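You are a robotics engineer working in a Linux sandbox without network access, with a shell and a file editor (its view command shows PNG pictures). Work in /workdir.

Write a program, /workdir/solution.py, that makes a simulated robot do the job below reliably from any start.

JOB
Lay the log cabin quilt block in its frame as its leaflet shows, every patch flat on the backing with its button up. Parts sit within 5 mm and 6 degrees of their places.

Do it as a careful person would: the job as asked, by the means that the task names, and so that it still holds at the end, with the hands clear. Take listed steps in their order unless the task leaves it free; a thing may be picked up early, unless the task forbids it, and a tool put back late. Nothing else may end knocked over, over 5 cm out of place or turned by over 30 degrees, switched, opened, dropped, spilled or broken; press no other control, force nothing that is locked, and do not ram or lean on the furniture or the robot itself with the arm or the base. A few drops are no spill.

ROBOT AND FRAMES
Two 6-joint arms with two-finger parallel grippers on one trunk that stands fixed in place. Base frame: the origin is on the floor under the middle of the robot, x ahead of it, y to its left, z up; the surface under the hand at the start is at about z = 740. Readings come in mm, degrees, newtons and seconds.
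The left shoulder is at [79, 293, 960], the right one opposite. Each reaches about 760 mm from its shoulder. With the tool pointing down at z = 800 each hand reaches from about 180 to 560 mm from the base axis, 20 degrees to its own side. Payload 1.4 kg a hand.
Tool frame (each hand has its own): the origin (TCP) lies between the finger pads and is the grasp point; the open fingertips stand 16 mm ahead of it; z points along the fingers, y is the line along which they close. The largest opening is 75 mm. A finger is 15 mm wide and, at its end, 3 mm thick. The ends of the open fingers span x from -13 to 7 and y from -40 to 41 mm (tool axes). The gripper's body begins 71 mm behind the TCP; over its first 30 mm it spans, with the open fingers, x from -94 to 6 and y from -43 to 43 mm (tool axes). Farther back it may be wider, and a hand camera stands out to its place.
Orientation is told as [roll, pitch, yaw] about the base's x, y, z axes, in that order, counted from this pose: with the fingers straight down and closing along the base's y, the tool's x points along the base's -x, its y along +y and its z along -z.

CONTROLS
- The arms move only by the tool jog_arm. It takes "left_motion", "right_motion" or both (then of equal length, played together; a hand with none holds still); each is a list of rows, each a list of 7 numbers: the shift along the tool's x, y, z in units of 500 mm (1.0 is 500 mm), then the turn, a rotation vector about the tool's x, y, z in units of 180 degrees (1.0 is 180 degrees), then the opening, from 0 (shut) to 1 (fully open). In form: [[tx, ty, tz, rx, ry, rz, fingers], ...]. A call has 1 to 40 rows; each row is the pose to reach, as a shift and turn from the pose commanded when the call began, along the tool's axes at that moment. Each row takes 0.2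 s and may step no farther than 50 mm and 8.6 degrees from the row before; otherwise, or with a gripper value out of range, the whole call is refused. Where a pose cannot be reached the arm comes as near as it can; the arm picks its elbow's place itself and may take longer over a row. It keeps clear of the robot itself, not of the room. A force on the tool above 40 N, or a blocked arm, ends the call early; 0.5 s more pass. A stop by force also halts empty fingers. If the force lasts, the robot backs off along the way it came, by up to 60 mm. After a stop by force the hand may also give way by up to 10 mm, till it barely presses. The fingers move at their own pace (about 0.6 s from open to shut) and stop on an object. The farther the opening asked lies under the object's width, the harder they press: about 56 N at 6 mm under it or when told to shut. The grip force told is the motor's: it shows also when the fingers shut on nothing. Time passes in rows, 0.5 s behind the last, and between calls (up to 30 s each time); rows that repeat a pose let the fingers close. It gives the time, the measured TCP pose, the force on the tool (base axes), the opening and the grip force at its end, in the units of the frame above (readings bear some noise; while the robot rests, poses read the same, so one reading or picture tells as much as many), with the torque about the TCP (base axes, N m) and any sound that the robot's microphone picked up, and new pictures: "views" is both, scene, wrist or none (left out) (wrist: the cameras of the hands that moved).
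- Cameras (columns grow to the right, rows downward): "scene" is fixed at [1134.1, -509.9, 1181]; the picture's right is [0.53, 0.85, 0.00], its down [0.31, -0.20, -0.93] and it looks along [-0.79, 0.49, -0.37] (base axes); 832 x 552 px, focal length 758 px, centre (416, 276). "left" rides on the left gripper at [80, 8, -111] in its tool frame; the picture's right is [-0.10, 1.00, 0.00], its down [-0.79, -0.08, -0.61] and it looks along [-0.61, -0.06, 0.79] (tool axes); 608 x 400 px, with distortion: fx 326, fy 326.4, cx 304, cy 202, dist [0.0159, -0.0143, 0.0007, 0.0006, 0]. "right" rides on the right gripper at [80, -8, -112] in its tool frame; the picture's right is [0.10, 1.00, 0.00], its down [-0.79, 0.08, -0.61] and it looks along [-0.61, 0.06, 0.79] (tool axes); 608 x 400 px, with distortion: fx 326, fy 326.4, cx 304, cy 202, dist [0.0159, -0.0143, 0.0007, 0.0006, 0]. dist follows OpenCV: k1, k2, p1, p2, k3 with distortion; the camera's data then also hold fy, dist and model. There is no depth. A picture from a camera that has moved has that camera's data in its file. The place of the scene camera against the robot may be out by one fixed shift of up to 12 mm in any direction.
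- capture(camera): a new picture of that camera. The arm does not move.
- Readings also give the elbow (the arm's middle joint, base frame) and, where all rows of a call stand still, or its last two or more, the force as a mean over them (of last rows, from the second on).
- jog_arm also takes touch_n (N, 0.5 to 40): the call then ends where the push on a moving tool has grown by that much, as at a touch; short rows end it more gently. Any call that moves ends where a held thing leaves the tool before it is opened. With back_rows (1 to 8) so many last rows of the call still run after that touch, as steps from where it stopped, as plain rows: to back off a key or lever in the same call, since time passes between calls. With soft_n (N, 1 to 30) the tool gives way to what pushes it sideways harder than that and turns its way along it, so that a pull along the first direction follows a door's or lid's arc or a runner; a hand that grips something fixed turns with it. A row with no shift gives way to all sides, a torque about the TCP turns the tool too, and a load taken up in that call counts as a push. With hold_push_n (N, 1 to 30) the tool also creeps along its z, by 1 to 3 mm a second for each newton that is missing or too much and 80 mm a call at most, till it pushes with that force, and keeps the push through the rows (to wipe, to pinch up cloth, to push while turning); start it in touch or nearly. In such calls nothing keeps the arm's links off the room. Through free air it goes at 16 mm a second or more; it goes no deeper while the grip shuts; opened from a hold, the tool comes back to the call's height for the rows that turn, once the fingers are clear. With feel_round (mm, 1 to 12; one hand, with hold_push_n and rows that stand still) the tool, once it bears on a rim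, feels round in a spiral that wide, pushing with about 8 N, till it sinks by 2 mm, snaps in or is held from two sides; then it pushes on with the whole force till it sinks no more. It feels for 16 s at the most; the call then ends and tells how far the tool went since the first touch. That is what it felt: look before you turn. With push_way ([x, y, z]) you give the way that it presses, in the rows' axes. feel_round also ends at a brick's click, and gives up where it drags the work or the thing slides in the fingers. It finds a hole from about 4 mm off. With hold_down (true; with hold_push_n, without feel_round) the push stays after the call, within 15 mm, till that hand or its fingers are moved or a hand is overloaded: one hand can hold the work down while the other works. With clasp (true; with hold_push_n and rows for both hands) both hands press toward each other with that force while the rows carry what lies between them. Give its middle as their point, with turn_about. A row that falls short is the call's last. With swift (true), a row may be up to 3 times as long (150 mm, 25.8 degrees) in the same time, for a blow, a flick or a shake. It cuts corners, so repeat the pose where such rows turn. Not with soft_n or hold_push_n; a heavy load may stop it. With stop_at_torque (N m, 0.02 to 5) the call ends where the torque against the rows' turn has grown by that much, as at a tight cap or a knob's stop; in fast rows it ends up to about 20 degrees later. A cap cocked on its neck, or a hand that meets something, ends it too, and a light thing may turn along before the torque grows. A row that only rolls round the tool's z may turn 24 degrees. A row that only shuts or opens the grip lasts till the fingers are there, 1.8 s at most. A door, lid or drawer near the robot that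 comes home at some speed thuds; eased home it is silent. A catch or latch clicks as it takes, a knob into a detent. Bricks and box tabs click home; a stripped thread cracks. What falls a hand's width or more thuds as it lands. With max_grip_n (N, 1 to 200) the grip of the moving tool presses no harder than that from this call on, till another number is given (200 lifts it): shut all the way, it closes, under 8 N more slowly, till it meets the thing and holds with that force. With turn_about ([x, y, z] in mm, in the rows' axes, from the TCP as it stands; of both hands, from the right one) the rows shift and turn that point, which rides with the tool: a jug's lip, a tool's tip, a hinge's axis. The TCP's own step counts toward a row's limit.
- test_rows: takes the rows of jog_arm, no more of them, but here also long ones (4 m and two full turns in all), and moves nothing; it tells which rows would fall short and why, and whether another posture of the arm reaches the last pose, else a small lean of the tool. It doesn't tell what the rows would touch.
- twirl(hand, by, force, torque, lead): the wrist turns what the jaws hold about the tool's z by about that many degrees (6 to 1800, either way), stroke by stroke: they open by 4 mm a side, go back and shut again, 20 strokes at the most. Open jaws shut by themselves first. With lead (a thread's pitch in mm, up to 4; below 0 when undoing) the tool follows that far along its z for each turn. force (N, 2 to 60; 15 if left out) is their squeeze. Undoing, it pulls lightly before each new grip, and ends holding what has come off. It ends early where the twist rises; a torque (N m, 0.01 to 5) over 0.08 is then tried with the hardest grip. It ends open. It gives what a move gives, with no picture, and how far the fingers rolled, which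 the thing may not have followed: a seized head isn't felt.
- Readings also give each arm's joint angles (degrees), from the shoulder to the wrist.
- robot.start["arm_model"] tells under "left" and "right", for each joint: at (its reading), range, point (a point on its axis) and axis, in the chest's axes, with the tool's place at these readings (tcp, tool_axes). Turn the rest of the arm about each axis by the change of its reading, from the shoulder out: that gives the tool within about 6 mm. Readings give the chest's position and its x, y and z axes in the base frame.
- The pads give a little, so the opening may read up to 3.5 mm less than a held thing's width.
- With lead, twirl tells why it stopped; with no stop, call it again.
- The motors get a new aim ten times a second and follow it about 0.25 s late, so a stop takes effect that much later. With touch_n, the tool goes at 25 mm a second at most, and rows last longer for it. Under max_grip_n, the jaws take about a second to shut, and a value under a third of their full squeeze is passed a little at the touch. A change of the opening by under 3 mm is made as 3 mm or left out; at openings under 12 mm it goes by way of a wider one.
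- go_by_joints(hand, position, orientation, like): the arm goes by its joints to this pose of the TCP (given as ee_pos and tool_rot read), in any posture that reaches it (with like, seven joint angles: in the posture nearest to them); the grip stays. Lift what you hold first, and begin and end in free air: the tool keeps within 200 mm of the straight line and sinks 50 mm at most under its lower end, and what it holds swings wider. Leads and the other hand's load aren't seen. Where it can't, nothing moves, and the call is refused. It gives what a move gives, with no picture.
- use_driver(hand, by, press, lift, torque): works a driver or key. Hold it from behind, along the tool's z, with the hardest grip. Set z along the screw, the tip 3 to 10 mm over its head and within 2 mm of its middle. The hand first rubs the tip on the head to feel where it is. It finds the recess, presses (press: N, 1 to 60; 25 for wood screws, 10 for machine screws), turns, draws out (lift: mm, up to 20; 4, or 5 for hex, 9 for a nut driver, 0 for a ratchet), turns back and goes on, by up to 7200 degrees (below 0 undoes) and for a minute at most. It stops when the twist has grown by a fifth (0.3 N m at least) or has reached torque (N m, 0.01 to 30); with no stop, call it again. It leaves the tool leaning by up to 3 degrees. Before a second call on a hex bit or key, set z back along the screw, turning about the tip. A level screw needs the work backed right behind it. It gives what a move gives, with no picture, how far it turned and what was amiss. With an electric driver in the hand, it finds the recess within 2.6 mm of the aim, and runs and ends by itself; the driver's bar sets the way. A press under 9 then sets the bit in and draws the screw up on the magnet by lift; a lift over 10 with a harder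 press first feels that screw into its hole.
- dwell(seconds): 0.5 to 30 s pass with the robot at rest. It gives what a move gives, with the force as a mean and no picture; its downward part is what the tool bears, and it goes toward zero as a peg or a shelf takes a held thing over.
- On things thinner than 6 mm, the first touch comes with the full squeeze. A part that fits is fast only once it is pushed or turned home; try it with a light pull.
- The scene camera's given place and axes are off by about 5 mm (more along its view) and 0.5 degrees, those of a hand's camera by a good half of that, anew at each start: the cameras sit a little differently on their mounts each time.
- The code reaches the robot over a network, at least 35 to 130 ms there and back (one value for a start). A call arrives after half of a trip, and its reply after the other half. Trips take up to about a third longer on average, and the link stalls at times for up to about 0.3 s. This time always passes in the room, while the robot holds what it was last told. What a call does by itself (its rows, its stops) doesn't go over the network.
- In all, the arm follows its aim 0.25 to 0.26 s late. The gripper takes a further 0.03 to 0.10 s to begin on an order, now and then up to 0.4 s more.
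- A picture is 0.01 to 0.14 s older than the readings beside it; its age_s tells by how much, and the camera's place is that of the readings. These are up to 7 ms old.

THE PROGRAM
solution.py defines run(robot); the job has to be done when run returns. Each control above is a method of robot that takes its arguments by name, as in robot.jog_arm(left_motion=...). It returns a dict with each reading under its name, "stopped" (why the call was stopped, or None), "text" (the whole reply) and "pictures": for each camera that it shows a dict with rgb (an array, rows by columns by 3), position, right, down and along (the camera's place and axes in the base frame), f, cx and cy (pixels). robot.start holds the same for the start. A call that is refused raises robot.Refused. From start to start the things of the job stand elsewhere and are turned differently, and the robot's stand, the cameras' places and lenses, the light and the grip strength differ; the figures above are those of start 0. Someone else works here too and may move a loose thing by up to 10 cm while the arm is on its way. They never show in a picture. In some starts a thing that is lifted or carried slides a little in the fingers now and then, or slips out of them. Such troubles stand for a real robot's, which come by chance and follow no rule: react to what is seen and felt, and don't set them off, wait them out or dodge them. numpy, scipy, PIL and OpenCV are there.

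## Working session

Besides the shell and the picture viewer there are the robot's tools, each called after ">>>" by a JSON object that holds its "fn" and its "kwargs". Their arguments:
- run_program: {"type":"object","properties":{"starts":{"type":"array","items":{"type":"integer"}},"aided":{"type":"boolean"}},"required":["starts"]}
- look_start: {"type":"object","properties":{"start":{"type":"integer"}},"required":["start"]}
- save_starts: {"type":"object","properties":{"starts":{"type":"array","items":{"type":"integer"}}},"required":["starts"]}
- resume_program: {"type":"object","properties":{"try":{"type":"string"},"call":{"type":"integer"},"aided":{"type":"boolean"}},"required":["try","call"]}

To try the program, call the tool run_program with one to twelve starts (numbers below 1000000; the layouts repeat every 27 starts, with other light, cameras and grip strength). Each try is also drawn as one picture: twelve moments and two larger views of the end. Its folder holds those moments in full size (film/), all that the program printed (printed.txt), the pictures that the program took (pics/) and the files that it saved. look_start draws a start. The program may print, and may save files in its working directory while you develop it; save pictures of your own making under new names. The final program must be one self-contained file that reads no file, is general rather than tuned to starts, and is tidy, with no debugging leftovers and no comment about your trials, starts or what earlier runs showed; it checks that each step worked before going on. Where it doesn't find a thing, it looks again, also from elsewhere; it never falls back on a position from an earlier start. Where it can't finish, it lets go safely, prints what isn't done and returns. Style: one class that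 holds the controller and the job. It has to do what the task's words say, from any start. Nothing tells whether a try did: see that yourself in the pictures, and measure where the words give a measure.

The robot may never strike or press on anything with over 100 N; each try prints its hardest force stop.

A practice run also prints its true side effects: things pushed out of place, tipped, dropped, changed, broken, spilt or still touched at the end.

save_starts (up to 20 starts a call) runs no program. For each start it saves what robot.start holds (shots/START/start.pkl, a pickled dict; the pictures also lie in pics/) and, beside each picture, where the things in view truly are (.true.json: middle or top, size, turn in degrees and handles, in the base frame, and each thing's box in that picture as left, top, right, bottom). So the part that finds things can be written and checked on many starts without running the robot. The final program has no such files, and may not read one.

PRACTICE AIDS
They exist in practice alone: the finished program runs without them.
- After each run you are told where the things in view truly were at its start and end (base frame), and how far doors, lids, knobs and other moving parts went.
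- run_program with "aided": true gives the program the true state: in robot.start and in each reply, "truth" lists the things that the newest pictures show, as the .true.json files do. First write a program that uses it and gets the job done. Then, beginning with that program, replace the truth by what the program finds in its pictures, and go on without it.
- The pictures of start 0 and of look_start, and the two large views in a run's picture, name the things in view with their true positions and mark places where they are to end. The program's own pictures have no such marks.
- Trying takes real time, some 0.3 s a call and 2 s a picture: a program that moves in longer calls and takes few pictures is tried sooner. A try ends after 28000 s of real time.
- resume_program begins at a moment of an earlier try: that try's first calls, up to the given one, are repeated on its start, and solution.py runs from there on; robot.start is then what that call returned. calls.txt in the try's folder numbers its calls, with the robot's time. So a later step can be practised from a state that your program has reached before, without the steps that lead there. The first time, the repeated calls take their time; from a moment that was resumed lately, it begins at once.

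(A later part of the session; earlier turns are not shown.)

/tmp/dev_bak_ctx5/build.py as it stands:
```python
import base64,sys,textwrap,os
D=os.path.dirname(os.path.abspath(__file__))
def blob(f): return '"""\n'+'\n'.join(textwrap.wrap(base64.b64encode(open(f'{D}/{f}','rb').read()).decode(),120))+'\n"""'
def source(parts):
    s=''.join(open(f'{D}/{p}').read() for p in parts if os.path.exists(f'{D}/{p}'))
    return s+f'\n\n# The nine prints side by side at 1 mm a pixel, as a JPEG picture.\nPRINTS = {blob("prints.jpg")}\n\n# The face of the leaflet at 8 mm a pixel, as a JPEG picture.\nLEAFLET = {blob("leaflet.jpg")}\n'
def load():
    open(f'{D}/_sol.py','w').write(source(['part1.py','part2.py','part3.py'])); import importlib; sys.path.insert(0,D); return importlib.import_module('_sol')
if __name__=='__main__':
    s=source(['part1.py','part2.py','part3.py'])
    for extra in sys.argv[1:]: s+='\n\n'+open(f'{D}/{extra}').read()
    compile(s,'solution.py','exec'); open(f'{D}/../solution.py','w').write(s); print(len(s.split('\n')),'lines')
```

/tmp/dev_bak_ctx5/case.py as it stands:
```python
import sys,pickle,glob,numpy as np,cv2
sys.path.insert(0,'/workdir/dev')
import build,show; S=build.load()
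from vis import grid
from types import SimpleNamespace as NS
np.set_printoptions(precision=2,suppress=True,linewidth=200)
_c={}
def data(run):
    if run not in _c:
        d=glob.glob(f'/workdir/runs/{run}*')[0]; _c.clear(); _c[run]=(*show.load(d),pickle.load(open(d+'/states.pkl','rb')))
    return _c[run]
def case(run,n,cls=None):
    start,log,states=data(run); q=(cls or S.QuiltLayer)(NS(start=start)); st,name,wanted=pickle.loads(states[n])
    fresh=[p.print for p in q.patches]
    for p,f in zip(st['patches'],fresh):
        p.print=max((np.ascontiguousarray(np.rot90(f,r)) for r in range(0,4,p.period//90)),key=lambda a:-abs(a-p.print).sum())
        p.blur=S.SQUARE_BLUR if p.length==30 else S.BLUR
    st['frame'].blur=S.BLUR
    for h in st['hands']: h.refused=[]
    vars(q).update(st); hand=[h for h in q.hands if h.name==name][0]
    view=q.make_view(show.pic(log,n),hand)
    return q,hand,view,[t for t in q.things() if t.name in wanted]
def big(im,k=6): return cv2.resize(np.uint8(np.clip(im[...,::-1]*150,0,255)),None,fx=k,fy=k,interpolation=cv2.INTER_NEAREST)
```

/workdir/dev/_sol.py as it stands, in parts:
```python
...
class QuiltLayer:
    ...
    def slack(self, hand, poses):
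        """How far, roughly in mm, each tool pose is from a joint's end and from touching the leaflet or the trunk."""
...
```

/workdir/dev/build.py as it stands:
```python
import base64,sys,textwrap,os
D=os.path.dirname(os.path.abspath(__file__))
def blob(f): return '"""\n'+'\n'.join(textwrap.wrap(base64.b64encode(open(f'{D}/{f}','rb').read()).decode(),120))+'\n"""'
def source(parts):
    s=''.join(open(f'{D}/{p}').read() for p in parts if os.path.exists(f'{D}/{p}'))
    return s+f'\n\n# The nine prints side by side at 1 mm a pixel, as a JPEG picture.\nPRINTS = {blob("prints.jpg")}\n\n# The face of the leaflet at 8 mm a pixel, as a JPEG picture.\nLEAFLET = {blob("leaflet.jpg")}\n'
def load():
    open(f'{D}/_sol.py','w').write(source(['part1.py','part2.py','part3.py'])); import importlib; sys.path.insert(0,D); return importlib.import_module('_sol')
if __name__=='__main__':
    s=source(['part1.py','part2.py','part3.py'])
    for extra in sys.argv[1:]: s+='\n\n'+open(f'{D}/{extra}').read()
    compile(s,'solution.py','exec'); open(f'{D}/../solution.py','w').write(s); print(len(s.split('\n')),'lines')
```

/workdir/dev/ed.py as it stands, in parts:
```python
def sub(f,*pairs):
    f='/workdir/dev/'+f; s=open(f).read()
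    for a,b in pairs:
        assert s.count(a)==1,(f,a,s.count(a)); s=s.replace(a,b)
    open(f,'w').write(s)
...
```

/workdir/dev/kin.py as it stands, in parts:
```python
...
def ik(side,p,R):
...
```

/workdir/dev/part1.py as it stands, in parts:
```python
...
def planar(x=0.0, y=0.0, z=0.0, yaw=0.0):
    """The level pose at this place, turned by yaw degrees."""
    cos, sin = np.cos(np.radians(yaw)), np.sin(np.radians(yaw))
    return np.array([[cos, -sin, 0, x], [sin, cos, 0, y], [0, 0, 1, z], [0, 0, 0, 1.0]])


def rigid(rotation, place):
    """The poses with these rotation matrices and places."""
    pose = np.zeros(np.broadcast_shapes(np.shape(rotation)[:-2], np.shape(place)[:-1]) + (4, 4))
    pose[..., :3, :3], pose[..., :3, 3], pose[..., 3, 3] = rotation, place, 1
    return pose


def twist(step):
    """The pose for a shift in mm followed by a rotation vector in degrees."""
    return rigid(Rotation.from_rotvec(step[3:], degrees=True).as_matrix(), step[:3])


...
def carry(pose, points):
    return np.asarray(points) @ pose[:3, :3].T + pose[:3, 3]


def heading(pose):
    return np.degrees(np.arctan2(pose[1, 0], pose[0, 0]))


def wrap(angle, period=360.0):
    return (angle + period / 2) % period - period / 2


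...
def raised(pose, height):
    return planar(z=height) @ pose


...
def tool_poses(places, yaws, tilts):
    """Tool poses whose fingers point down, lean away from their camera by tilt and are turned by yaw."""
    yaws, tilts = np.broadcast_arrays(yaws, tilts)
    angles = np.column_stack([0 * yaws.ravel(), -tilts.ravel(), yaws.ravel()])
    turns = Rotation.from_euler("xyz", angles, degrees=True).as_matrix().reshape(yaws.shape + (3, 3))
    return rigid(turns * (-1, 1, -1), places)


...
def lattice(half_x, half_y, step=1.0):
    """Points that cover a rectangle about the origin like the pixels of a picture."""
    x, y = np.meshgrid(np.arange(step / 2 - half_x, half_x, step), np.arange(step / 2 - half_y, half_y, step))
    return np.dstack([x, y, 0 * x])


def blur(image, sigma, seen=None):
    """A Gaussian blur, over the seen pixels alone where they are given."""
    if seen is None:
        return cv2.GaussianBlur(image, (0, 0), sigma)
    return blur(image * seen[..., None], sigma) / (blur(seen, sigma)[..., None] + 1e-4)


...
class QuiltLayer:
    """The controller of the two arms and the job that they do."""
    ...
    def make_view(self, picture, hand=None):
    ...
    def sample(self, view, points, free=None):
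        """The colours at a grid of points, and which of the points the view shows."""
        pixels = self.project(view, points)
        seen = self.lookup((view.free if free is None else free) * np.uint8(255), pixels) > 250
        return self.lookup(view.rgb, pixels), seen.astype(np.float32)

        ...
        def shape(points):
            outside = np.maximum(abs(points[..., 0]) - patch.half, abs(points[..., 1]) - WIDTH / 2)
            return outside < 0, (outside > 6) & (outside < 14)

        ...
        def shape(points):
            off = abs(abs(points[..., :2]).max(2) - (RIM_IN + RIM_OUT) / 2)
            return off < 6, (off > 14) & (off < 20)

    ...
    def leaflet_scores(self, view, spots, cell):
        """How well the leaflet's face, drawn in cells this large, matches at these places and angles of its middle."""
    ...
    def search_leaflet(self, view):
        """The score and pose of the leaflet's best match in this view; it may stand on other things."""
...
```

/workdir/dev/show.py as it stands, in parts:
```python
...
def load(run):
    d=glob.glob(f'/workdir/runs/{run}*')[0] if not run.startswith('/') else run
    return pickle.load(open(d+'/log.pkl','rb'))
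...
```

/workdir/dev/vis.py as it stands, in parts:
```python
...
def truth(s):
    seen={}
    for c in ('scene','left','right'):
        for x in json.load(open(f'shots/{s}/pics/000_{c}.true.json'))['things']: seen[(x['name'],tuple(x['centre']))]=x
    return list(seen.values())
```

```bash
cd /workdir && ls; ls runs | tail -30; ls shots | head -60
```

```text
dev
pics
runs
shots
solution.py
start0
021_start20
021_start21
021_start22
021_start24
021_start25
021_start26
022_start11
022_start19
022_start20
022_start21
022_start22
022_start24
022_start25
022_start26
022_start3
022_start4
023_start0
023_start12
023_start13
023_start20
023_start22
023_start26
024_start0
024_start12
024_start13
024_start22
024_start26
024_start40
024_start41
024_start43
0
1
10
11
12
13
14
15
16
17
18
19
2
20
21
22
23
24
25
26
27
28
29
3
30
31
32
33
34
35
36
37
38
39
4
5
6
7
8
9
```

>>> {"fn": "look_start", "kwargs": {"start": 3}}

```text
clock: 0.0
left_ee_pos: [322.5, 90.2, 959.0]
left_tool_rot: [0.0, -0.5, -0.2]
left_wrist_force: [0.8, -0.3, 0.0]
left_moment: [-0.01, -0.04, 0.0]
left_opening: 75.0
left_grip_force: 0.1
left_joint angles: [34.5, 21.7, 0.0, 83.3, 74.6, 90.2, 34.3]
left_elbow: [157.1, 232.8, 1204.9]
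right_ee_pos: [398.3, -302.7, 882.1]
right_tool_rot: [-0.3, 0.1, -0.1]
right_wrist_force: [-0.4, 0.4, -0.2]
right_moment: [0.01, -0.02, 0.01]
right_opening: 75.0
right_grip_force: 0.2
right_joint angles: [-0.3, 27.3, 0.0, 93.2, 59.7, 90.3, -0.2]
right_elbow: [201.0, -301.0, 1195.0]
chest position: [-0.1, -0.2, 960.0]
chest axes: [[1.0, 0.0, 0.0], [0.0, 1.0, 0.0], [0.0, 0.0, 1.0]]
head pan, tilt: [-8.1, 62.6]
pictures: runs/025_start3/pics/000_scene.png, runs/025_start3/pics/000_right.png, runs/025_start3/pics/000_left.png
```

View /workdir/runs/025_start3/pics/000_scene.png

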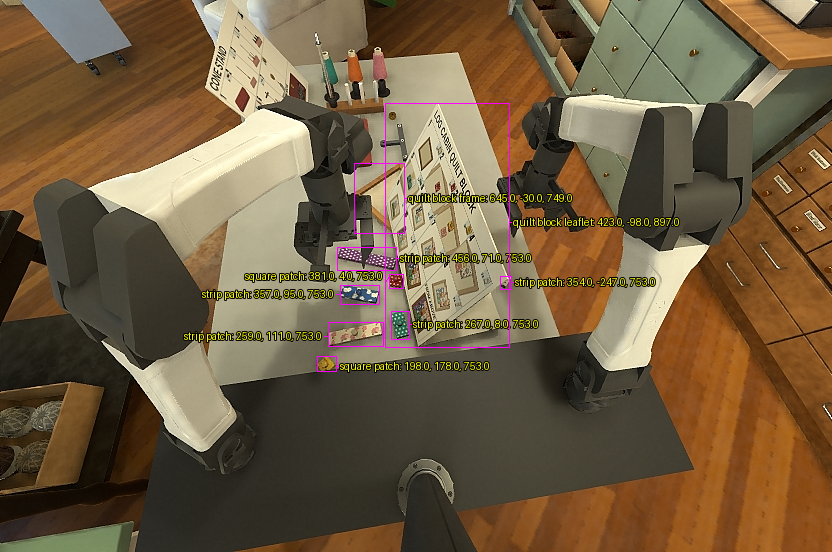

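View /workdir/runs/025_start3/pics/000_left.png

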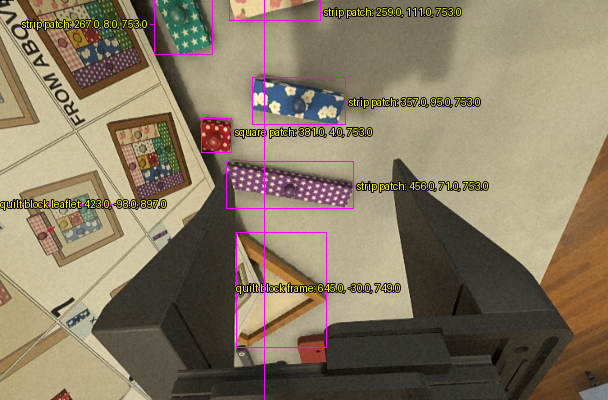

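View /workdir/runs/025_start3/pics/000_right.png

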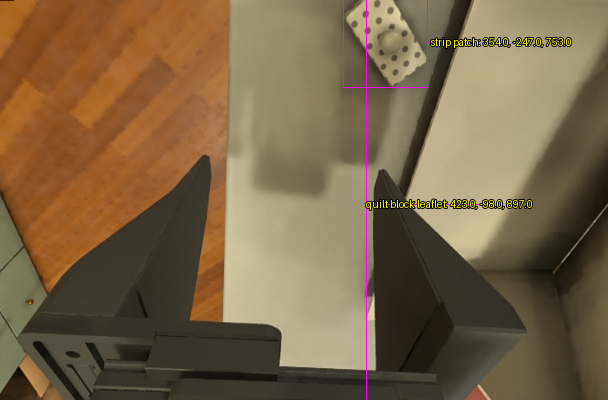

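```bash
cd /workdir && ls runs/025_start3/pics shots/3 shots/3/pics shots/30/pics; cat shots/3/pics/000_scene.true.json | head -c 3000; cat runs/025_start3/pics/000_scene.json
```

```text
runs/025_start3/pics:
000_left.json
000_left.png
000_right.json
000_right.png
000_scene.json
000_scene.png

shots/3:
pics
start.pkl

shots/3/pics:
000_left.json
000_left.png
000_left.true.json
000_right.json
000_right.png
000_right.true.json
000_scene.json
000_scene.png
000_scene.true.json

shots/30/pics:
000_left.json
000_left.png
000_left.true.json
000_right.json
000_right.png
000_right.true.json
000_scene.json
000_scene.png
000_scene.true.json
{"time_s": 0.0, "things": [{"name": "quilt block frame", "centre": [645.0, -30.0, 749.0], "size": [179.0, 179.0, 18.0], "yaw": -146.0, "tilt": 0, "foot_top_z": [740.0, 758.0], "box": [354, 163, 404, 233]}, {"name": "square patch", "centre": [381.0, 4.0, 753.0], "size": [30.0, 30.0, 26.0], "yaw": -107.0, "tilt": 0, "foot_top_z": [740.0, 766.0], "box": [389, 274, 403, 288]}, {"name": "square patch", "centre": [198.0, 178.0, 753.0], "size": [30.0, 30.0, 26.0], "yaw": 37.0, "tilt": 0, "foot_top_z": [740.0, 766.0], "box": [317, 356, 336, 371]}, {"name": "strip patch", "centre": [354.0, -247.0, 753.0], "size": [30.0, 60.0, 26.0], "yaw": -40.0, "tilt": 0, "foot_top_z": [740.0, 766.0], "box": [500, 276, 511, 289]}, {"name": "strip patch", "centre": [267.0, 8.0, 753.0], "size": [30.0, 60.0, 26.0], "yaw": 97.0, "tilt": 0, "foot_top_z": [740.0, 766.0], "box": [391, 311, 409, 339]}, {"name": "strip patch", "centre": [357.0, 95.0, 753.0], "size": [30.0, 90.0, 26.0], "yaw": -19.0, "tilt": 0, "foot_top_z": [740.0, 766.0], "box": [340, 285, 379, 304]}, {"name": "strip patch", "centre": [259.0, 111.0, 753.0], "size": [30.0, 120.0, 26.0], "yaw": -176.0, "tilt":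 0, "foot_top_z": [740.0, 766.0], "box": [328, 322, 383, 346]}, {"name": "strip patch", "centre": [456.0, 71.0, 753.0], "size": [30.0, 150.0, 26.0], "yaw": -22.0, "tilt": 0, "foot_top_z": [740.0, 766.0], "box": [337, 247, 396, 270]}, {"name": "quilt block leaflet", "centre": [423.0, -98.0, 897.0], "size": [420.0, 193.0, 265.0], "yaw": -176.0, "tilt": 4, "foot_top_z": [757.0, 1038.0], "box": [385, 103, 509, 347]}]}{"position": [24.0, -10.0, 1472.8], "right": [-0.1408, -0.99, 0.0], "down": [-0.8792, 0.1251, -0.4598], "along": [0.4552, -0.0647, -0.888], "f": 318.4, "cx": 416.0, "cy": 276.0, "age_s": 0.11}
```

>>> {"fn": "save_starts", "kwargs": {"starts": [57,84,111,138,165,192]}}

```text
shots/57: start.pkl, pics/000_scene.true.json, pics/000_right.true.json, pics/000_left.true.json
shots/84: start.pkl, pics/000_scene.true.json, pics/000_right.true.json, pics/000_left.true.json
shots/111: start.pkl, pics/000_scene.true.json, pics/000_right.true.json, pics/000_left.true.json
shots/138: start.pkl, pics/000_scene.true.json, pics/000_right.true.json, pics/000_left.true.json
start 165: the simulator could not run this start; take another
start 192: the simulator could not run this start; take another
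```

```bash
cd /workdir && cat dev/t_leaf.py; cat dev/t_plan.py | head -40; cat dev/ed.py; cat dev/tr.sh dev/sum.sh
```

```text
import sys,os; os.chdir('/workdir'); sys.path.insert(0,'dev')
from case import *
from vis import truth
from multiprocessing import Pool
cv2.setNumThreads(1)
def one(s):
    d=pickle.load(open(f'shots/{s}/start.pkl','rb')); q=S.QuiltLayer(NS(start=d)); t=[x for x in truth(s) if 'leaf' in x['name']]
    R=[q.search_leaflet(v) for v in [q.make_view(d['pictures']['scene'])]+[q.make_view(d['pictures'][h.name],h) for h in q.hands]]
    k=int(np.argmax([r[0] for r in R])); sc,P=R[k]; c=S.carry(P,(0,96.5,132.5))
    return f"{s}:{k} {sc:.2f} "+(f"{(c-t[0]['centre']).round().astype(int)} {S.wrap(S.heading(P)-t[0]['yaw']):.0f}" if t else 'notruth')
with Pool(2) as P: print('; '.join(P.map(one,[int(a) for a in sys.argv[1:]] or range(40))).replace('  ',' ').replace('[ ','['))
import sys,time; sys.path.insert(0,'dev')
import build; S=build.load()
from vis import *
from types import SimpleNamespace as NS
np.set_printoptions(precision=0,suppress=True,linewidth=200)
def world(s):
    d=pickle.load(open(f'shots/{s}/start.pkl','rb')); t=truth(s); rob=NS(start=d); q=S.QuiltLayer(rob)
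    for p,x in zip(q.patches,[x for x in t if 'patch' in x['name']]): p.pose=S.planar(*x['centre'][:2],753,x['yaw']+90)
    f=[x for x in t if 'frame' in x['name']][0]; q.frame.pose=S.planar(*f['centre'][:2],746,f['yaw'])
    sc,q.leaflet=q.search_leaflet(q.make_view(d['pictures']['scene']))
    q.paint(q.bare,np.array([(165,-345),(800,-345),(800,450),(165,450)]),1)
    def jog(hand,poses,opening=None,**k):
        hand.command=hand.reading=poses[-1]; q.rows+=len(poses)
    q.jog=jog; q.rows=0
    return q
if __name__=='__main__':
  for s in map(int,sys.argv[1:]) if sys.argv[1:] else range(27):
    if s==3: continue
    t0=time.time(); q=world(s); out=[]
    def go(h,a,b):
        q.travel(h,S.over(a,S.HOVER)); q.travel(h,S.over(b,S.HOVER))
    def aside(p,place,keep):
        for k in range(6):
            h,g,pose=q.dare(p.name,q.plan_aside,p,place,keep); out.append('!%d'%q.daring if q.daring else '')
            try: go(h,p.pose@g,pose@g); break
            except RuntimeError as e: out.append('noway')
        q.daring=0; p.pose=pose; out.append(f'[{p.name[:2]}{h.name[0]}{np.degrees(np.arccos(min(1,-g[2,2]))):.0f}]')
    try:
        for h,pts in zip(q.hands,([(640, -110), (510, -220), (350, -270), (240, -190), (250, -20), (400, -20)],[(240,230),(400,140),(580,70)])):
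            for pt in pts:
                if not q.view_from(h,pt,270): out.append(f'noview{pt}')
        if not q.layers(q.frame.pose,25):
            place=q.plan_place(); out.append(str(place[:2,3]))
            for _ in range(9):
                b=q.in_the_way(place,10)
                if not b: break
                aside(min(b,key=lambda p:p.pose[0,3]),place,q.corridor(place,22))
            h,g=q.plan_draw(place,8) or q.plan_draw(place,-10); go(h,q.frame.pose@g,place@g); out.append(f'F{h.name[0]}{np.degrees(np.arccos(-g[2,2])):.0f}'); q.frame.pose=place
        for p in q.patches:
            for _ in range(3):
def sub(f,*pairs):
    f='/workdir/dev/'+f; s=open(f).read()
    for a,b in pairs:
        assert s.count(a)==1,(f,a,s.count(a)); s=s.replace(a,b)
    open(f,'w').write(s)
def cut(f,a,b,new):
    f='/workdir/dev/'+f; s=open(f).read(); assert s.count(a)==1,(a,s.count(a)); i=s.index(a); j=s.index(b,i+1) if b else len(s); open(f,'w').write(s[:i]+new+s[j:])
#!/bin/bash
# usage: tr.sh RUN [grep-pattern] [from] [to]
cat /workdir/runs/$1*/trace.txt | awk -v a=${3:-0} -v b=${4:-99999} '($1+0>=a && $1+0<=b)' | grep -E "${2:-.}" | sed 's/look //; s/ [0-9.]*s$//; s/  */ /g; s/\[ /[/g' | cut -c1-${W:-170}
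#!/bin/bash
# usage: sum.sh RUN  -> per-start events
for d in /workdir/runs/$1_start*; do r=$(basename $d); echo "== $r presses $(grep -c PRESS $d/trace.txt): $(grep -E 'ASIDE|FAIL|PLACE|Error|EVENT' $d/trace.txt | sed -E "s/RuntimeError: //; s/ASIDE /A:/; s/PLACE (\[[^]]*\]).*/P\1/; s/'//g; s/set_aside, set_aside/aside/; s/lay, lay/lay/" | tr '\n' ';' | cut -c1-${W:-420})"; done
```

```bash
cd /workdir && cat > dev/t_lift.py <<'E'
import sys,os; os.chdir('/workdir'); sys.path.insert(0,'dev')
from case import *
from vis import truth
from multiprocessing import Pool
from scipy.spatial.transform import Rotation as R
cv2.setNumThreads(1)
np.set_printoptions(precision=0,suppress=True,linewidth=200)
def one(s):
    d=pickle.load(open(f'shots/{s}/start.pkl','rb')); q=S.QuiltLayer(NS(start=d)); t=[x for x in truth(s) if 'leaf' in x['name']][0]
    out=f"{s} {t['centre']} {t['yaw']} {t['tilt']} {t['foot_top_z']}"
    for v in [q.make_view(d['pictures']['scene'])]+[q.make_view(d['pictures'][h.name],h) for h in q.hands][1:]:
        sc,P=q.search_leaflet(v); out+=f" | {sc:.2f} top{S.carry(P,(0,152,263))} {S.heading(P):.0f}"
    return out
with Pool(2) as P: print('\n'.join(P.map(one,[3,30,57,84,111,138])))
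E
python dev/t_lift.py; cat dev/kin.py | head -40
```

```text
3 [423.0, -98.0, 897.0] -176.0 4 [757.0, 1038.0] | 0.61 top[ 438. -167. 1031.] -175 | 0.41 top[ 449. -184. 1009.] -175
30 [423.0, -98.0, 897.0] -176.0 4 [757.0, 1038.0] | 0.61 top[ 434. -155. 1006.] -175 | 0.50 top[ 439. -170. 1033.] -171
57 [423.0, -98.0, 897.0] -176.0 4 [757.0, 1038.0] | 0.63 top[ 435. -148. 1024.] -175 | 0.45 top[ 437. -173. 1028.] -173
84 [422.0, -100.0, 898.0] -175.0 4 [757.0, 1038.0] | 0.14 top[ 942.  241. 1020.] -111 | 0.44 top[ 442. -187. 1019.] -172
111 [423.0, -98.0, 897.0] -176.0 4 [757.0, 1038.0] | 0.64 top[ 445. -146. 1010.] -175 | 0.51 top[ 436. -171. 1030.] -174
138 [423.0, -98.0, 897.0] -176.0 4 [757.0, 1038.0] | 0.65 top[ 432. -153. 1020.] -175 | 0.47 top[ 444. -164. 1032.] -170
import numpy as np
from scipy.spatial.transform import Rotation as Rot
R0=np.diag([-1.,1,-1])
def rpy2R(r): return Rot.from_euler('xyz',r,degrees=True).as_matrix()@R0
def tool(yaw,tilt): return Rot.from_euler('z',yaw,degrees=True).as_matrix()@Rot.from_euler('y',-tilt,degrees=True).as_matrix()@R0
def ik(side,p,R):
    base=np.array([60,300*side,960.])
    x,y,z=R.T
    W=p-166.6*z-44*x-base
    az=np.arctan2(W[1],W[0]); r=np.hypot(W[0],W[1])
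    e=np.array([np.cos(az),np.sin(az),0]); t=np.array([-e[1],e[0],0])
    s=np.arctan2(z@e,z[2]) % (2*np.pi)
    lean=np.degrees(np.arcsin(z@t))
    u=np.array([np.sin(s),np.cos(s)])
    P=np.array([r-20,W[2]])-73.8*u
    d=np.hypot(*P)
    n=np.cos(s)*e-np.sin(s)*np.array([0,0,1.])
    roll=np.degrees(np.arctan2(np.cross(n,x)@z,n@x))
    c=(d*d-264**2-252.2**2)/(2*264*252.2)
    b=np.degrees(np.arccos(np.clip(c,-1,1)))
    q2=np.degrees(np.arctan2(P[0],P[1])-np.arctan2(252.2*np.sin(np.radians(b)),264+252.2*np.cos(np.radians(b))))
    q4=b+13.77
    return d,np.array([np.degrees(az),q2,q4,np.degrees(s)-q2-q4,lean,roll])
if __name__=='__main__':
    print(ik(-1,np.array([317.3,-105.3,981.8]),rpy2R([0.4,-0.1,0])))
    print(ik(1,np.array([355.3, 171.7, 958.9]),rpy2R([-0.3,-0.1,0])))
    print('yaw rel',[t for t in range(-30,51,10)])
    for yaw in range(0,181,15):
        row=[]
        for tilt in range(-30,51,10):
            best=0
            for r in range(300,800,2):
                d,q=ik(-1,np.array([60+r,-300,765.]),tool(yaw,tilt))
                if d<510 and abs(q[5])<116 and abs(q[3])<87: best=r
            row.append(best)
        print(yaw,row)
```

View /workdir/shots/84/pics/000_scene.png

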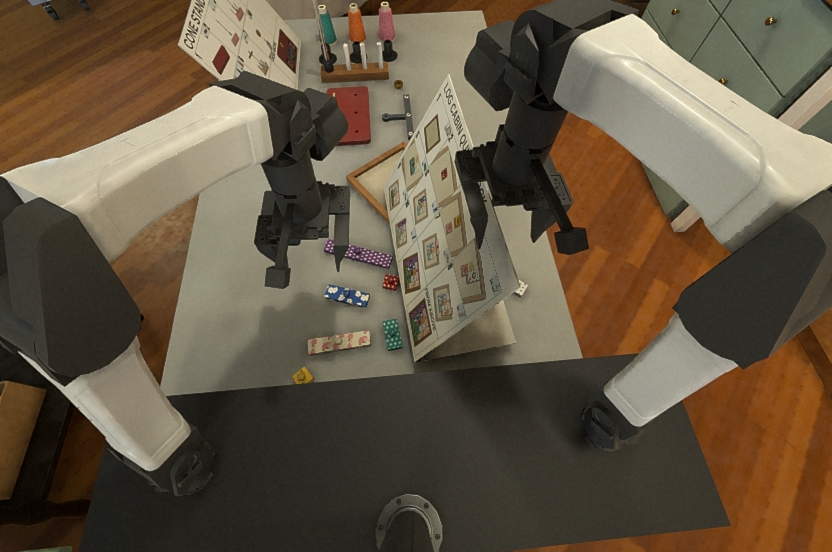

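```bash
cd /workdir && for s in 3 30 57 84 111 138; do cat shots/$s/pics/000_scene.json; echo; done; python - <<'E'
import pickle
for s in (3,30,57,84,111,138):
    d=pickle.load(open(f'/workdir/shots/{s}/start.pkl','rb')); print(s,d['left_ee_pos'],d['right_ee_pos'],d['chest position'])
E
```

```text
{"position": [24.0, -10.0, 1472.8], "right": [-0.1408, -0.99, 0.0], "down": [-0.8792, 0.1251, -0.4598], "along": [0.4552, -0.0647, -0.888], "f": 318.4, "cx": 416.0, "cy": 276.0, "age_s": 0.11}
{"position": [18.7, -20.7, 1470.5], "right": [-0.3053, -0.9523, 0.0], "down": [-0.8598, 0.2757, -0.4299], "along": [0.4094, -0.1312, -0.9029], "f": 354.4, "cx": 416.0, "cy": 276.0, "age_s": 0.046}
{"position": [23.9, -12.9, 1473.1], "right": [-0.1804, -0.9836, 0.0], "down": [-0.8713, 0.1598, -0.464], "along": [0.4564, -0.0837, -0.8858], "f": 322.0, "cx": 416.0, "cy": 276.0, "age_s": 0.107}
{"position": [25.0, -6.3, 1473.3], "right": [-0.0885, -0.9961, 0.0], "down": [-0.8812, 0.0783, -0.4662], "along": [0.4644, -0.0413, -0.8847], "f": 386.7, "cx": 416.0, "cy": 276.0, "age_s": 0.022}
{"position": [25.3, 2.5, 1473.3], "right": [0.0347, -0.9994, 0.0], "down": [-0.884, -0.0307, -0.4665], "along": [0.4662, 0.0162, -0.8845], "f": 330.5, "cx": 416.0, "cy": 276.0, "age_s": 0.048}
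{"position": [24.0, -22.7, 1475.3], "right": [-0.3081, -0.9513, 0.0], "down": [-0.8292, 0.2686, -0.4902], "along": [0.4663, -0.151, -0.8716], "f": 331.4, "cx": 416.0, "cy": 276.0, "age_s": 0.106}
3 [322.5, 90.2, 959.0] [398.3, -302.7, 882.1] [-0.1, -0.2, 960.0]
30 [356.9, 171.6, 958.3] [399.7, -222.1, 957.5] [0.2, -0.3, 960.1]
57 [317.1, 107.1, 958.9] [398.0, -302.6, 881.7] [0.1, 0.1, 960.0]
84 [315.2, 110.3, 958.5] [294.1, -160.8, 1034.6] [-0.0, -0.1, 960.2]
111 [315.9, 111.8, 988.3] [398.0, -302.8, 882.0] [-0.1, -0.0, 959.9]
138 [308.1, 127.7, 958.4] [398.1, -299.5, 882.0] [0.1, 0.2, 960.1]
```

```bash
cd /workdir && cat > dev/t_lift2.py <<'E'
import sys,os,time; os.chdir('/workdir'); sys.path.insert(0,'dev')
from case import *
from vis import truth
cv2.setNumThreads(1)
np.set_printoptions(precision=2,suppress=True,linewidth=200)
for s in (84,3,30,57):
    d=pickle.load(open(f'shots/{s}/start.pkl','rb')); q=S.QuiltLayer(NS(start=d)); v=q.make_view(d['pictures']['scene'])
    rng=np.random.default_rng(0); spots=np.array([[430,-80,900,60,0,-175.]])
    for spread,cell in ((15,16),(12,16),(10,16),(8,16),(6,8),(4,8),(3,8),(2,8),(1,8),(1,8)):
        spots=np.vstack([spots,*(spots+rng.normal(size=(200//len(spots),)+spots.shape)*(1,1,.8,.2,.2,.4)*spread)])
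        sc=q.leaflet_scores(v,spots,cell); spots=spots[np.argsort(-sc)[:10]]
    b=spots[0]; print(s,b,sc.max(),[q.leaflet_scores(v,spots[:1],c) for c in (32,16)])
    x, y, yaw = np.mgrid[200:1001:28, -550:651:28, 0:360:12].reshape(3, -1)
    sp=np.column_stack([x,y,0*x+740+131.6,0*x+60,0*x,yaw]); to=(v.camera[:2, 3] - sp[:, :2]) @ (1, 1j)
    k=(to*np.exp(-1j*np.radians(yaw))).imag<0; near=(np.hypot(x-b[0],y-b[1])<50)&(abs(S.wrap(yaw-b[5]))<13)
    t=time.time(); sc=np.concatenate([q.leaflet_scores(v,p,32) for p in np.array_split(sp,16)]); print(time.time()-t)
    print(' facing',k[near].sum(),near.sum(),'best near',sc[near].max(),sc[near&k].max(),'rank',(sc[k]>sc[near&k].max()).sum())
E
python dev/t_lift2.py
```

```text
84 [ 435.48  -67.78  895.18   63.7     0.31 -174.77] 0.46980634 [array([0.19], dtype=float32), array([0.34], dtype=float32)]
0.7822268009185791
 facing 20 20 best near 0.15294857 0.15294857 rank 259
3 [ 426.14  -90.58  906.71   63.25   -0.25 -175.29] 0.675941 [array([0.5], dtype=float32), array([0.64], dtype=float32)]
0.7108016014099121
 facing 20 20 best near 0.36098522 0.36098522 rank 0
30 [ 418.72  -76.6   887.77   63.88   -0.27 -175.73] 0.69206685 [array([0.52], dtype=float32), array([0.66], dtype=float32)]
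0.7604861259460449
 facing 18 18 best near 0.39137298 0.39137298 rank 0
57 [ 429.82  -72.11  891.22   64.01    0.13 -175.01] 0.64932805 [array([0.47], dtype=float32), array([0.62], dtype=float32)]
0.7395374774932861
 facing 18 18 best near 0.40079424 0.40079424 rank 0
```

```bash
cd /workdir && cat > dev/t_lift3.py <<'E'
import sys,os,time; os.chdir('/workdir'); sys.path.insert(0,'dev')
from case import *
from vis import truth
from multiprocessing import Pool
from scipy.spatial.transform import Rotation
cv2.setNumThreads(1)
np.set_printoptions(precision=2,suppress=True,linewidth=200)
def scores(self, view, spots, cell, clip):
        face = cv2.resize(self.leaflet_face, (416 // cell, 304 // cell), interpolation=cv2.INTER_AREA)
        flat = S.lattice(*(np.array(face.shape[::-1]) / 2)) * (416 / face.shape[1], 304 / face.shape[0], 0)
        turns = Rotation.from_euler("xyz", spots[:, 3:], degrees=True).as_matrix()
        points = spots[:, None, :3] + flat.reshape(-1, 3) @ turns.transpose(0, 2, 1)
        soft = NS(**{**vars(view), "rgb": np.log(S.blur(view.rgb.mean(2), 0.3 * cell) + 0.1)})
        grey, seen = (layer.reshape(-1, *face.shape) for layer in self.sample(soft, points))
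        sums = 0
        for axis, both in ((1, seen[:, 1:] * seen[:, :-1]), (2, seen[:, :, 1:] * seen[:, :, :-1])):
            found, wanted = np.diff(grey, axis=axis) * both, np.diff(np.log(face), axis=axis - 1) * both
            found=np.clip(found,-clip,clip); wanted=np.clip(wanted,-clip*1.5,clip*1.5)
            sums = sums + np.sum([found * wanted, found ** 2, wanted ** 2], axis=(2, 3))
        return sums[0] / np.sqrt((sums[1] + 0.02) * (sums[2] + 0.02)) * seen.mean((1, 2)) ** 0.3
def one(s):
    d=pickle.load(open(f'shots/{s}/start.pkl','rb')); q=S.QuiltLayer(NS(start=d)); v=q.make_view(d['pictures']['scene'])
    t=[x for x in truth(s) if 'leaf' in x['name']]
    if not t: return f'{s} none'
    t=t[0]; b=S.carry(S.planar(*t['centre'],t['yaw']),(0,76-96.5,0))
    x, y, yaw = np.mgrid[200:1001:28, -550:651:28, 0:360:12].reshape(3, -1)
    sp=np.column_stack([x,y,0*x+740+131.6,0*x+60,0*x,yaw]); to=(v.camera[:2, 3] - sp[:, :2]) @ (1, 1j)
    k=(to*np.exp(-1j*np.radians(yaw))).imag<0; sp=sp[k]; near=(np.hypot(sp[:,0]-b[0],sp[:,1]-b[1])<50)&(abs(S.wrap(sp[:,5]-t['yaw']))<13)
    out=[]
    for clip in (9,.3,.2,.1):
        sc=np.concatenate([scores(q,v,p,32,clip) for p in np.array_split(sp,16)]); out.append(f"{sc[near].max():.2f}/{(sc>sc[near].max()).sum()}")
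    return f'{s} '+' '.join(out)
with Pool(2) as P: print('; '.join(P.map(one,list(range(40))+[57,84,111,138])))
E
python dev/t_lift3.py
```

```text
0 0.79/0 0.77/0 0.76/0 0.71/0; 1 0.71/0 0.70/0 0.68/0 0.61/0; 2 0.63/0 0.61/0 0.60/1 0.61/1; 3 0.36/0 0.36/0 0.34/0 0.36/0; 4 0.66/0 0.65/0 0.65/0 0.63/0; 5 0.70/0 0.71/0 0.70/0 0.67/0; 6 0.63/0 0.63/0 0.62/0 0.60/0; 7 0.86/0 0.86/0 0.85/0 0.82/0; 8 0.78/0 0.76/0 0.76/0 0.75/0; 9 0.68/0 0.68/0 0.65/0 0.59/0; 10 0.69/0 0.68/0 0.66/0 0.59/0; 11 0.60/0 0.59/0 0.60/0 0.58/0; 12 0.81/0 0.80/0 0.80/0 0.80/0; 13 0.82/0 0.82/0 0.81/0 0.77/0; 14 none; 15 0.84/0 0.83/0 0.82/0 0.81/0; 16 0.82/0 0.82/0 0.80/0 0.76/0; 17 0.71/0 0.70/0 0.68/0 0.61/0; 18 0.84/0 0.83/0 0.82/0 0.78/0; 19 0.82/0 0.81/0 0.80/0 0.78/0; 20 0.65/0 0.67/0 0.66/0 0.65/0; 21 0.68/0 0.67/0 0.65/0 0.63/0; 22 0.52/0 0.52/0 0.51/0 0.50/0; 23 none; 24 0.82/0 0.82/0 0.79/0 0.76/0; 25 0.61/0 0.61/0 0.60/0 0.58/0; 26 0.57/2 0.57/2 0.54/2 0.52/3; 27 0.66/0 0.66/0 0.64/0 0.60/0; 28 0.72/0 0.72/0 0.69/0 0.62/0; 29 0.76/0 0.76/0 0.73/0 0.67/0; 30 0.39/0 0.38/0 0.38/0 0.39/0; 31 0.81/0 0.80/0 0.78/0 0.74/0; 32 0.74/0 0.74/0 0.73/0 0.68/0; 33 0.64/0 0.63/0 0.61/0 0.60/0; 34 0.71/0 0.70/0 0.67/0 0.62/0; 35 0.68/0 0.70/0 0.69/0 0.66/0; 36 0.72/0 0.72/0 0.71/0 0.68/0; 37 0.70/0 0.70/0 0.69/0 0.68/0; 38 0.79/0 0.78/0 0.80/0 0.80/0; 39 0.84/0 0.83/0 0.83/0 0.82/0; 57 0.40/0 0.39/0 0.38/0 0.35/0; 84 0.15/259 0.17/126 0.21/40 0.22/50; 111 0.38/0 0.38/0 0.37/0 0.33/0; 138 0.40/0 0.39/0 0.38/0 0.36/0
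```

```bash
cd /workdir && python - <<'E'
import sys; sys.path.insert(0,'dev')
from ed import *
sub('part1.py',("""            found, wanted = np.diff(grey, axis=axis) * both, np.diff(np.log(face), axis=axis - 1) * both
""","""            found, wanted = (np.diff(image, axis=axis).clip(-0.22, 0.22) * both for image in (grey, np.log([face])))
"""))
E
python dev/t_lift.py; cat > dev/t_lift4.py <<'E'
import sys,os,time; os.chdir('/workdir'); sys.path.insert(0,'dev')
from case import *
from kin import ik
np.set_printoptions(precision=0,suppress=True,linewidth=200)
d=pickle.load(open(f'shots/3/start.pkl','rb')); q=S.QuiltLayer(NS(start=d))
L=S.planar(423,-98,760,-176)@S.planar(y=-96.5)
F=L@S.twist(np.array([0,0,0,-30.,0,0]))
h=q.hands[0]
for yaw in (0,180):
  for tilt in (-20,-10,0,10,20,30,40):
    for along in (-60,0,60):
        g=F@S.tool_poses((along,0,304-40),float(yaw),float(tilt))
        pre=S.planar(*F[:3,2]*85)@g; up=S.raised(g,70)
        r=[q.slack(h,p) for p in (g,pre,up)]
        if min(r)>0 and along==0:
            print(yaw,tilt,along,np.array(r),g[:3,3],ik(-1,g[:3,3],g[:3,:3])[1], 'aside',np.array([[q.slack(h,S.planar(x,-500,up[2,3],t)@S.rigid(up[:3,:3],np.zeros(3))) for x in (400,440,480)] for t in (0,-20,-40)]).tolist().__repr__()[:0], np.array([[q.slack(h,S.planar(x,-500,up[2,3],t)@S.rigid(up[:3,:3],np.zeros(3))) for x in (400,440,480)] for t in (0,-20,-40)]).ravel())
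E
python dev/t_lift4.py
```

```text
3 [423.0, -98.0, 897.0] -176.0 4 [757.0, 1038.0] | 0.57 top[ 441. -168. 1024.] -175 | 0.40 top[ 442. -170. 1028.] -173
30 [423.0, -98.0, 897.0] -176.0 4 [757.0, 1038.0] | 0.63 top[ 429. -153. 1013.] -176 | 0.40 top[ 447. -177. 1023.] -172
57 [423.0, -98.0, 897.0] -176.0 4 [757.0, 1038.0] | 0.56 top[ 445. -148. 1010.] -174 | 0.39 top[ 433. -177. 1033.] -174
84 [422.0, -100.0, 898.0] -175.0 4 [757.0, 1038.0] | 0.50 top[ 448. -145. 1016.] -174 | 0.43 top[ 438. -173. 1032.] -174
111 [423.0, -98.0, 897.0] -176.0 4 [757.0, 1038.0] | 0.59 top[ 438. -144. 1015.] -176 | 0.49 top[ 436. -174. 1030.] -174
138 [423.0, -98.0, 897.0] -176.0 4 [757.0, 1038.0] | 0.59 top[ 442. -155. 1008.] -174 | 0.44 top[ 442. -167. 1027.] -172
180 10 0 [80. 15. 33.] [ 425. -133.  989.] [12. 23. 80. 62. 28. 15.] aside  [-148. -135. -123. -117. -102.  -89.  -20.  -68.  -54.]
180 20 0 [118.  68.  71.] [ 425. -133.  989.] [13. 13. 94. 46. 24. 20.] aside  [-128. -112.  -97.  -26.  -71.  -55.   51.   31.    9.]
180 30 0 [156. 105. 107.] [ 425. -133.  989.] [ 14.   5. 106.  32.  20.  25.] aside  [-55. -85. -67.  50.  32.  10.  89.  70.  49.]
180 40 0 [153. 143. 144.] [ 425. -133.  989.] [ 16.  -3. 118.  18.  14.  29.] aside  [ 22.  23.   3.  90.  73.  53. 129. 111.  89.]
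```

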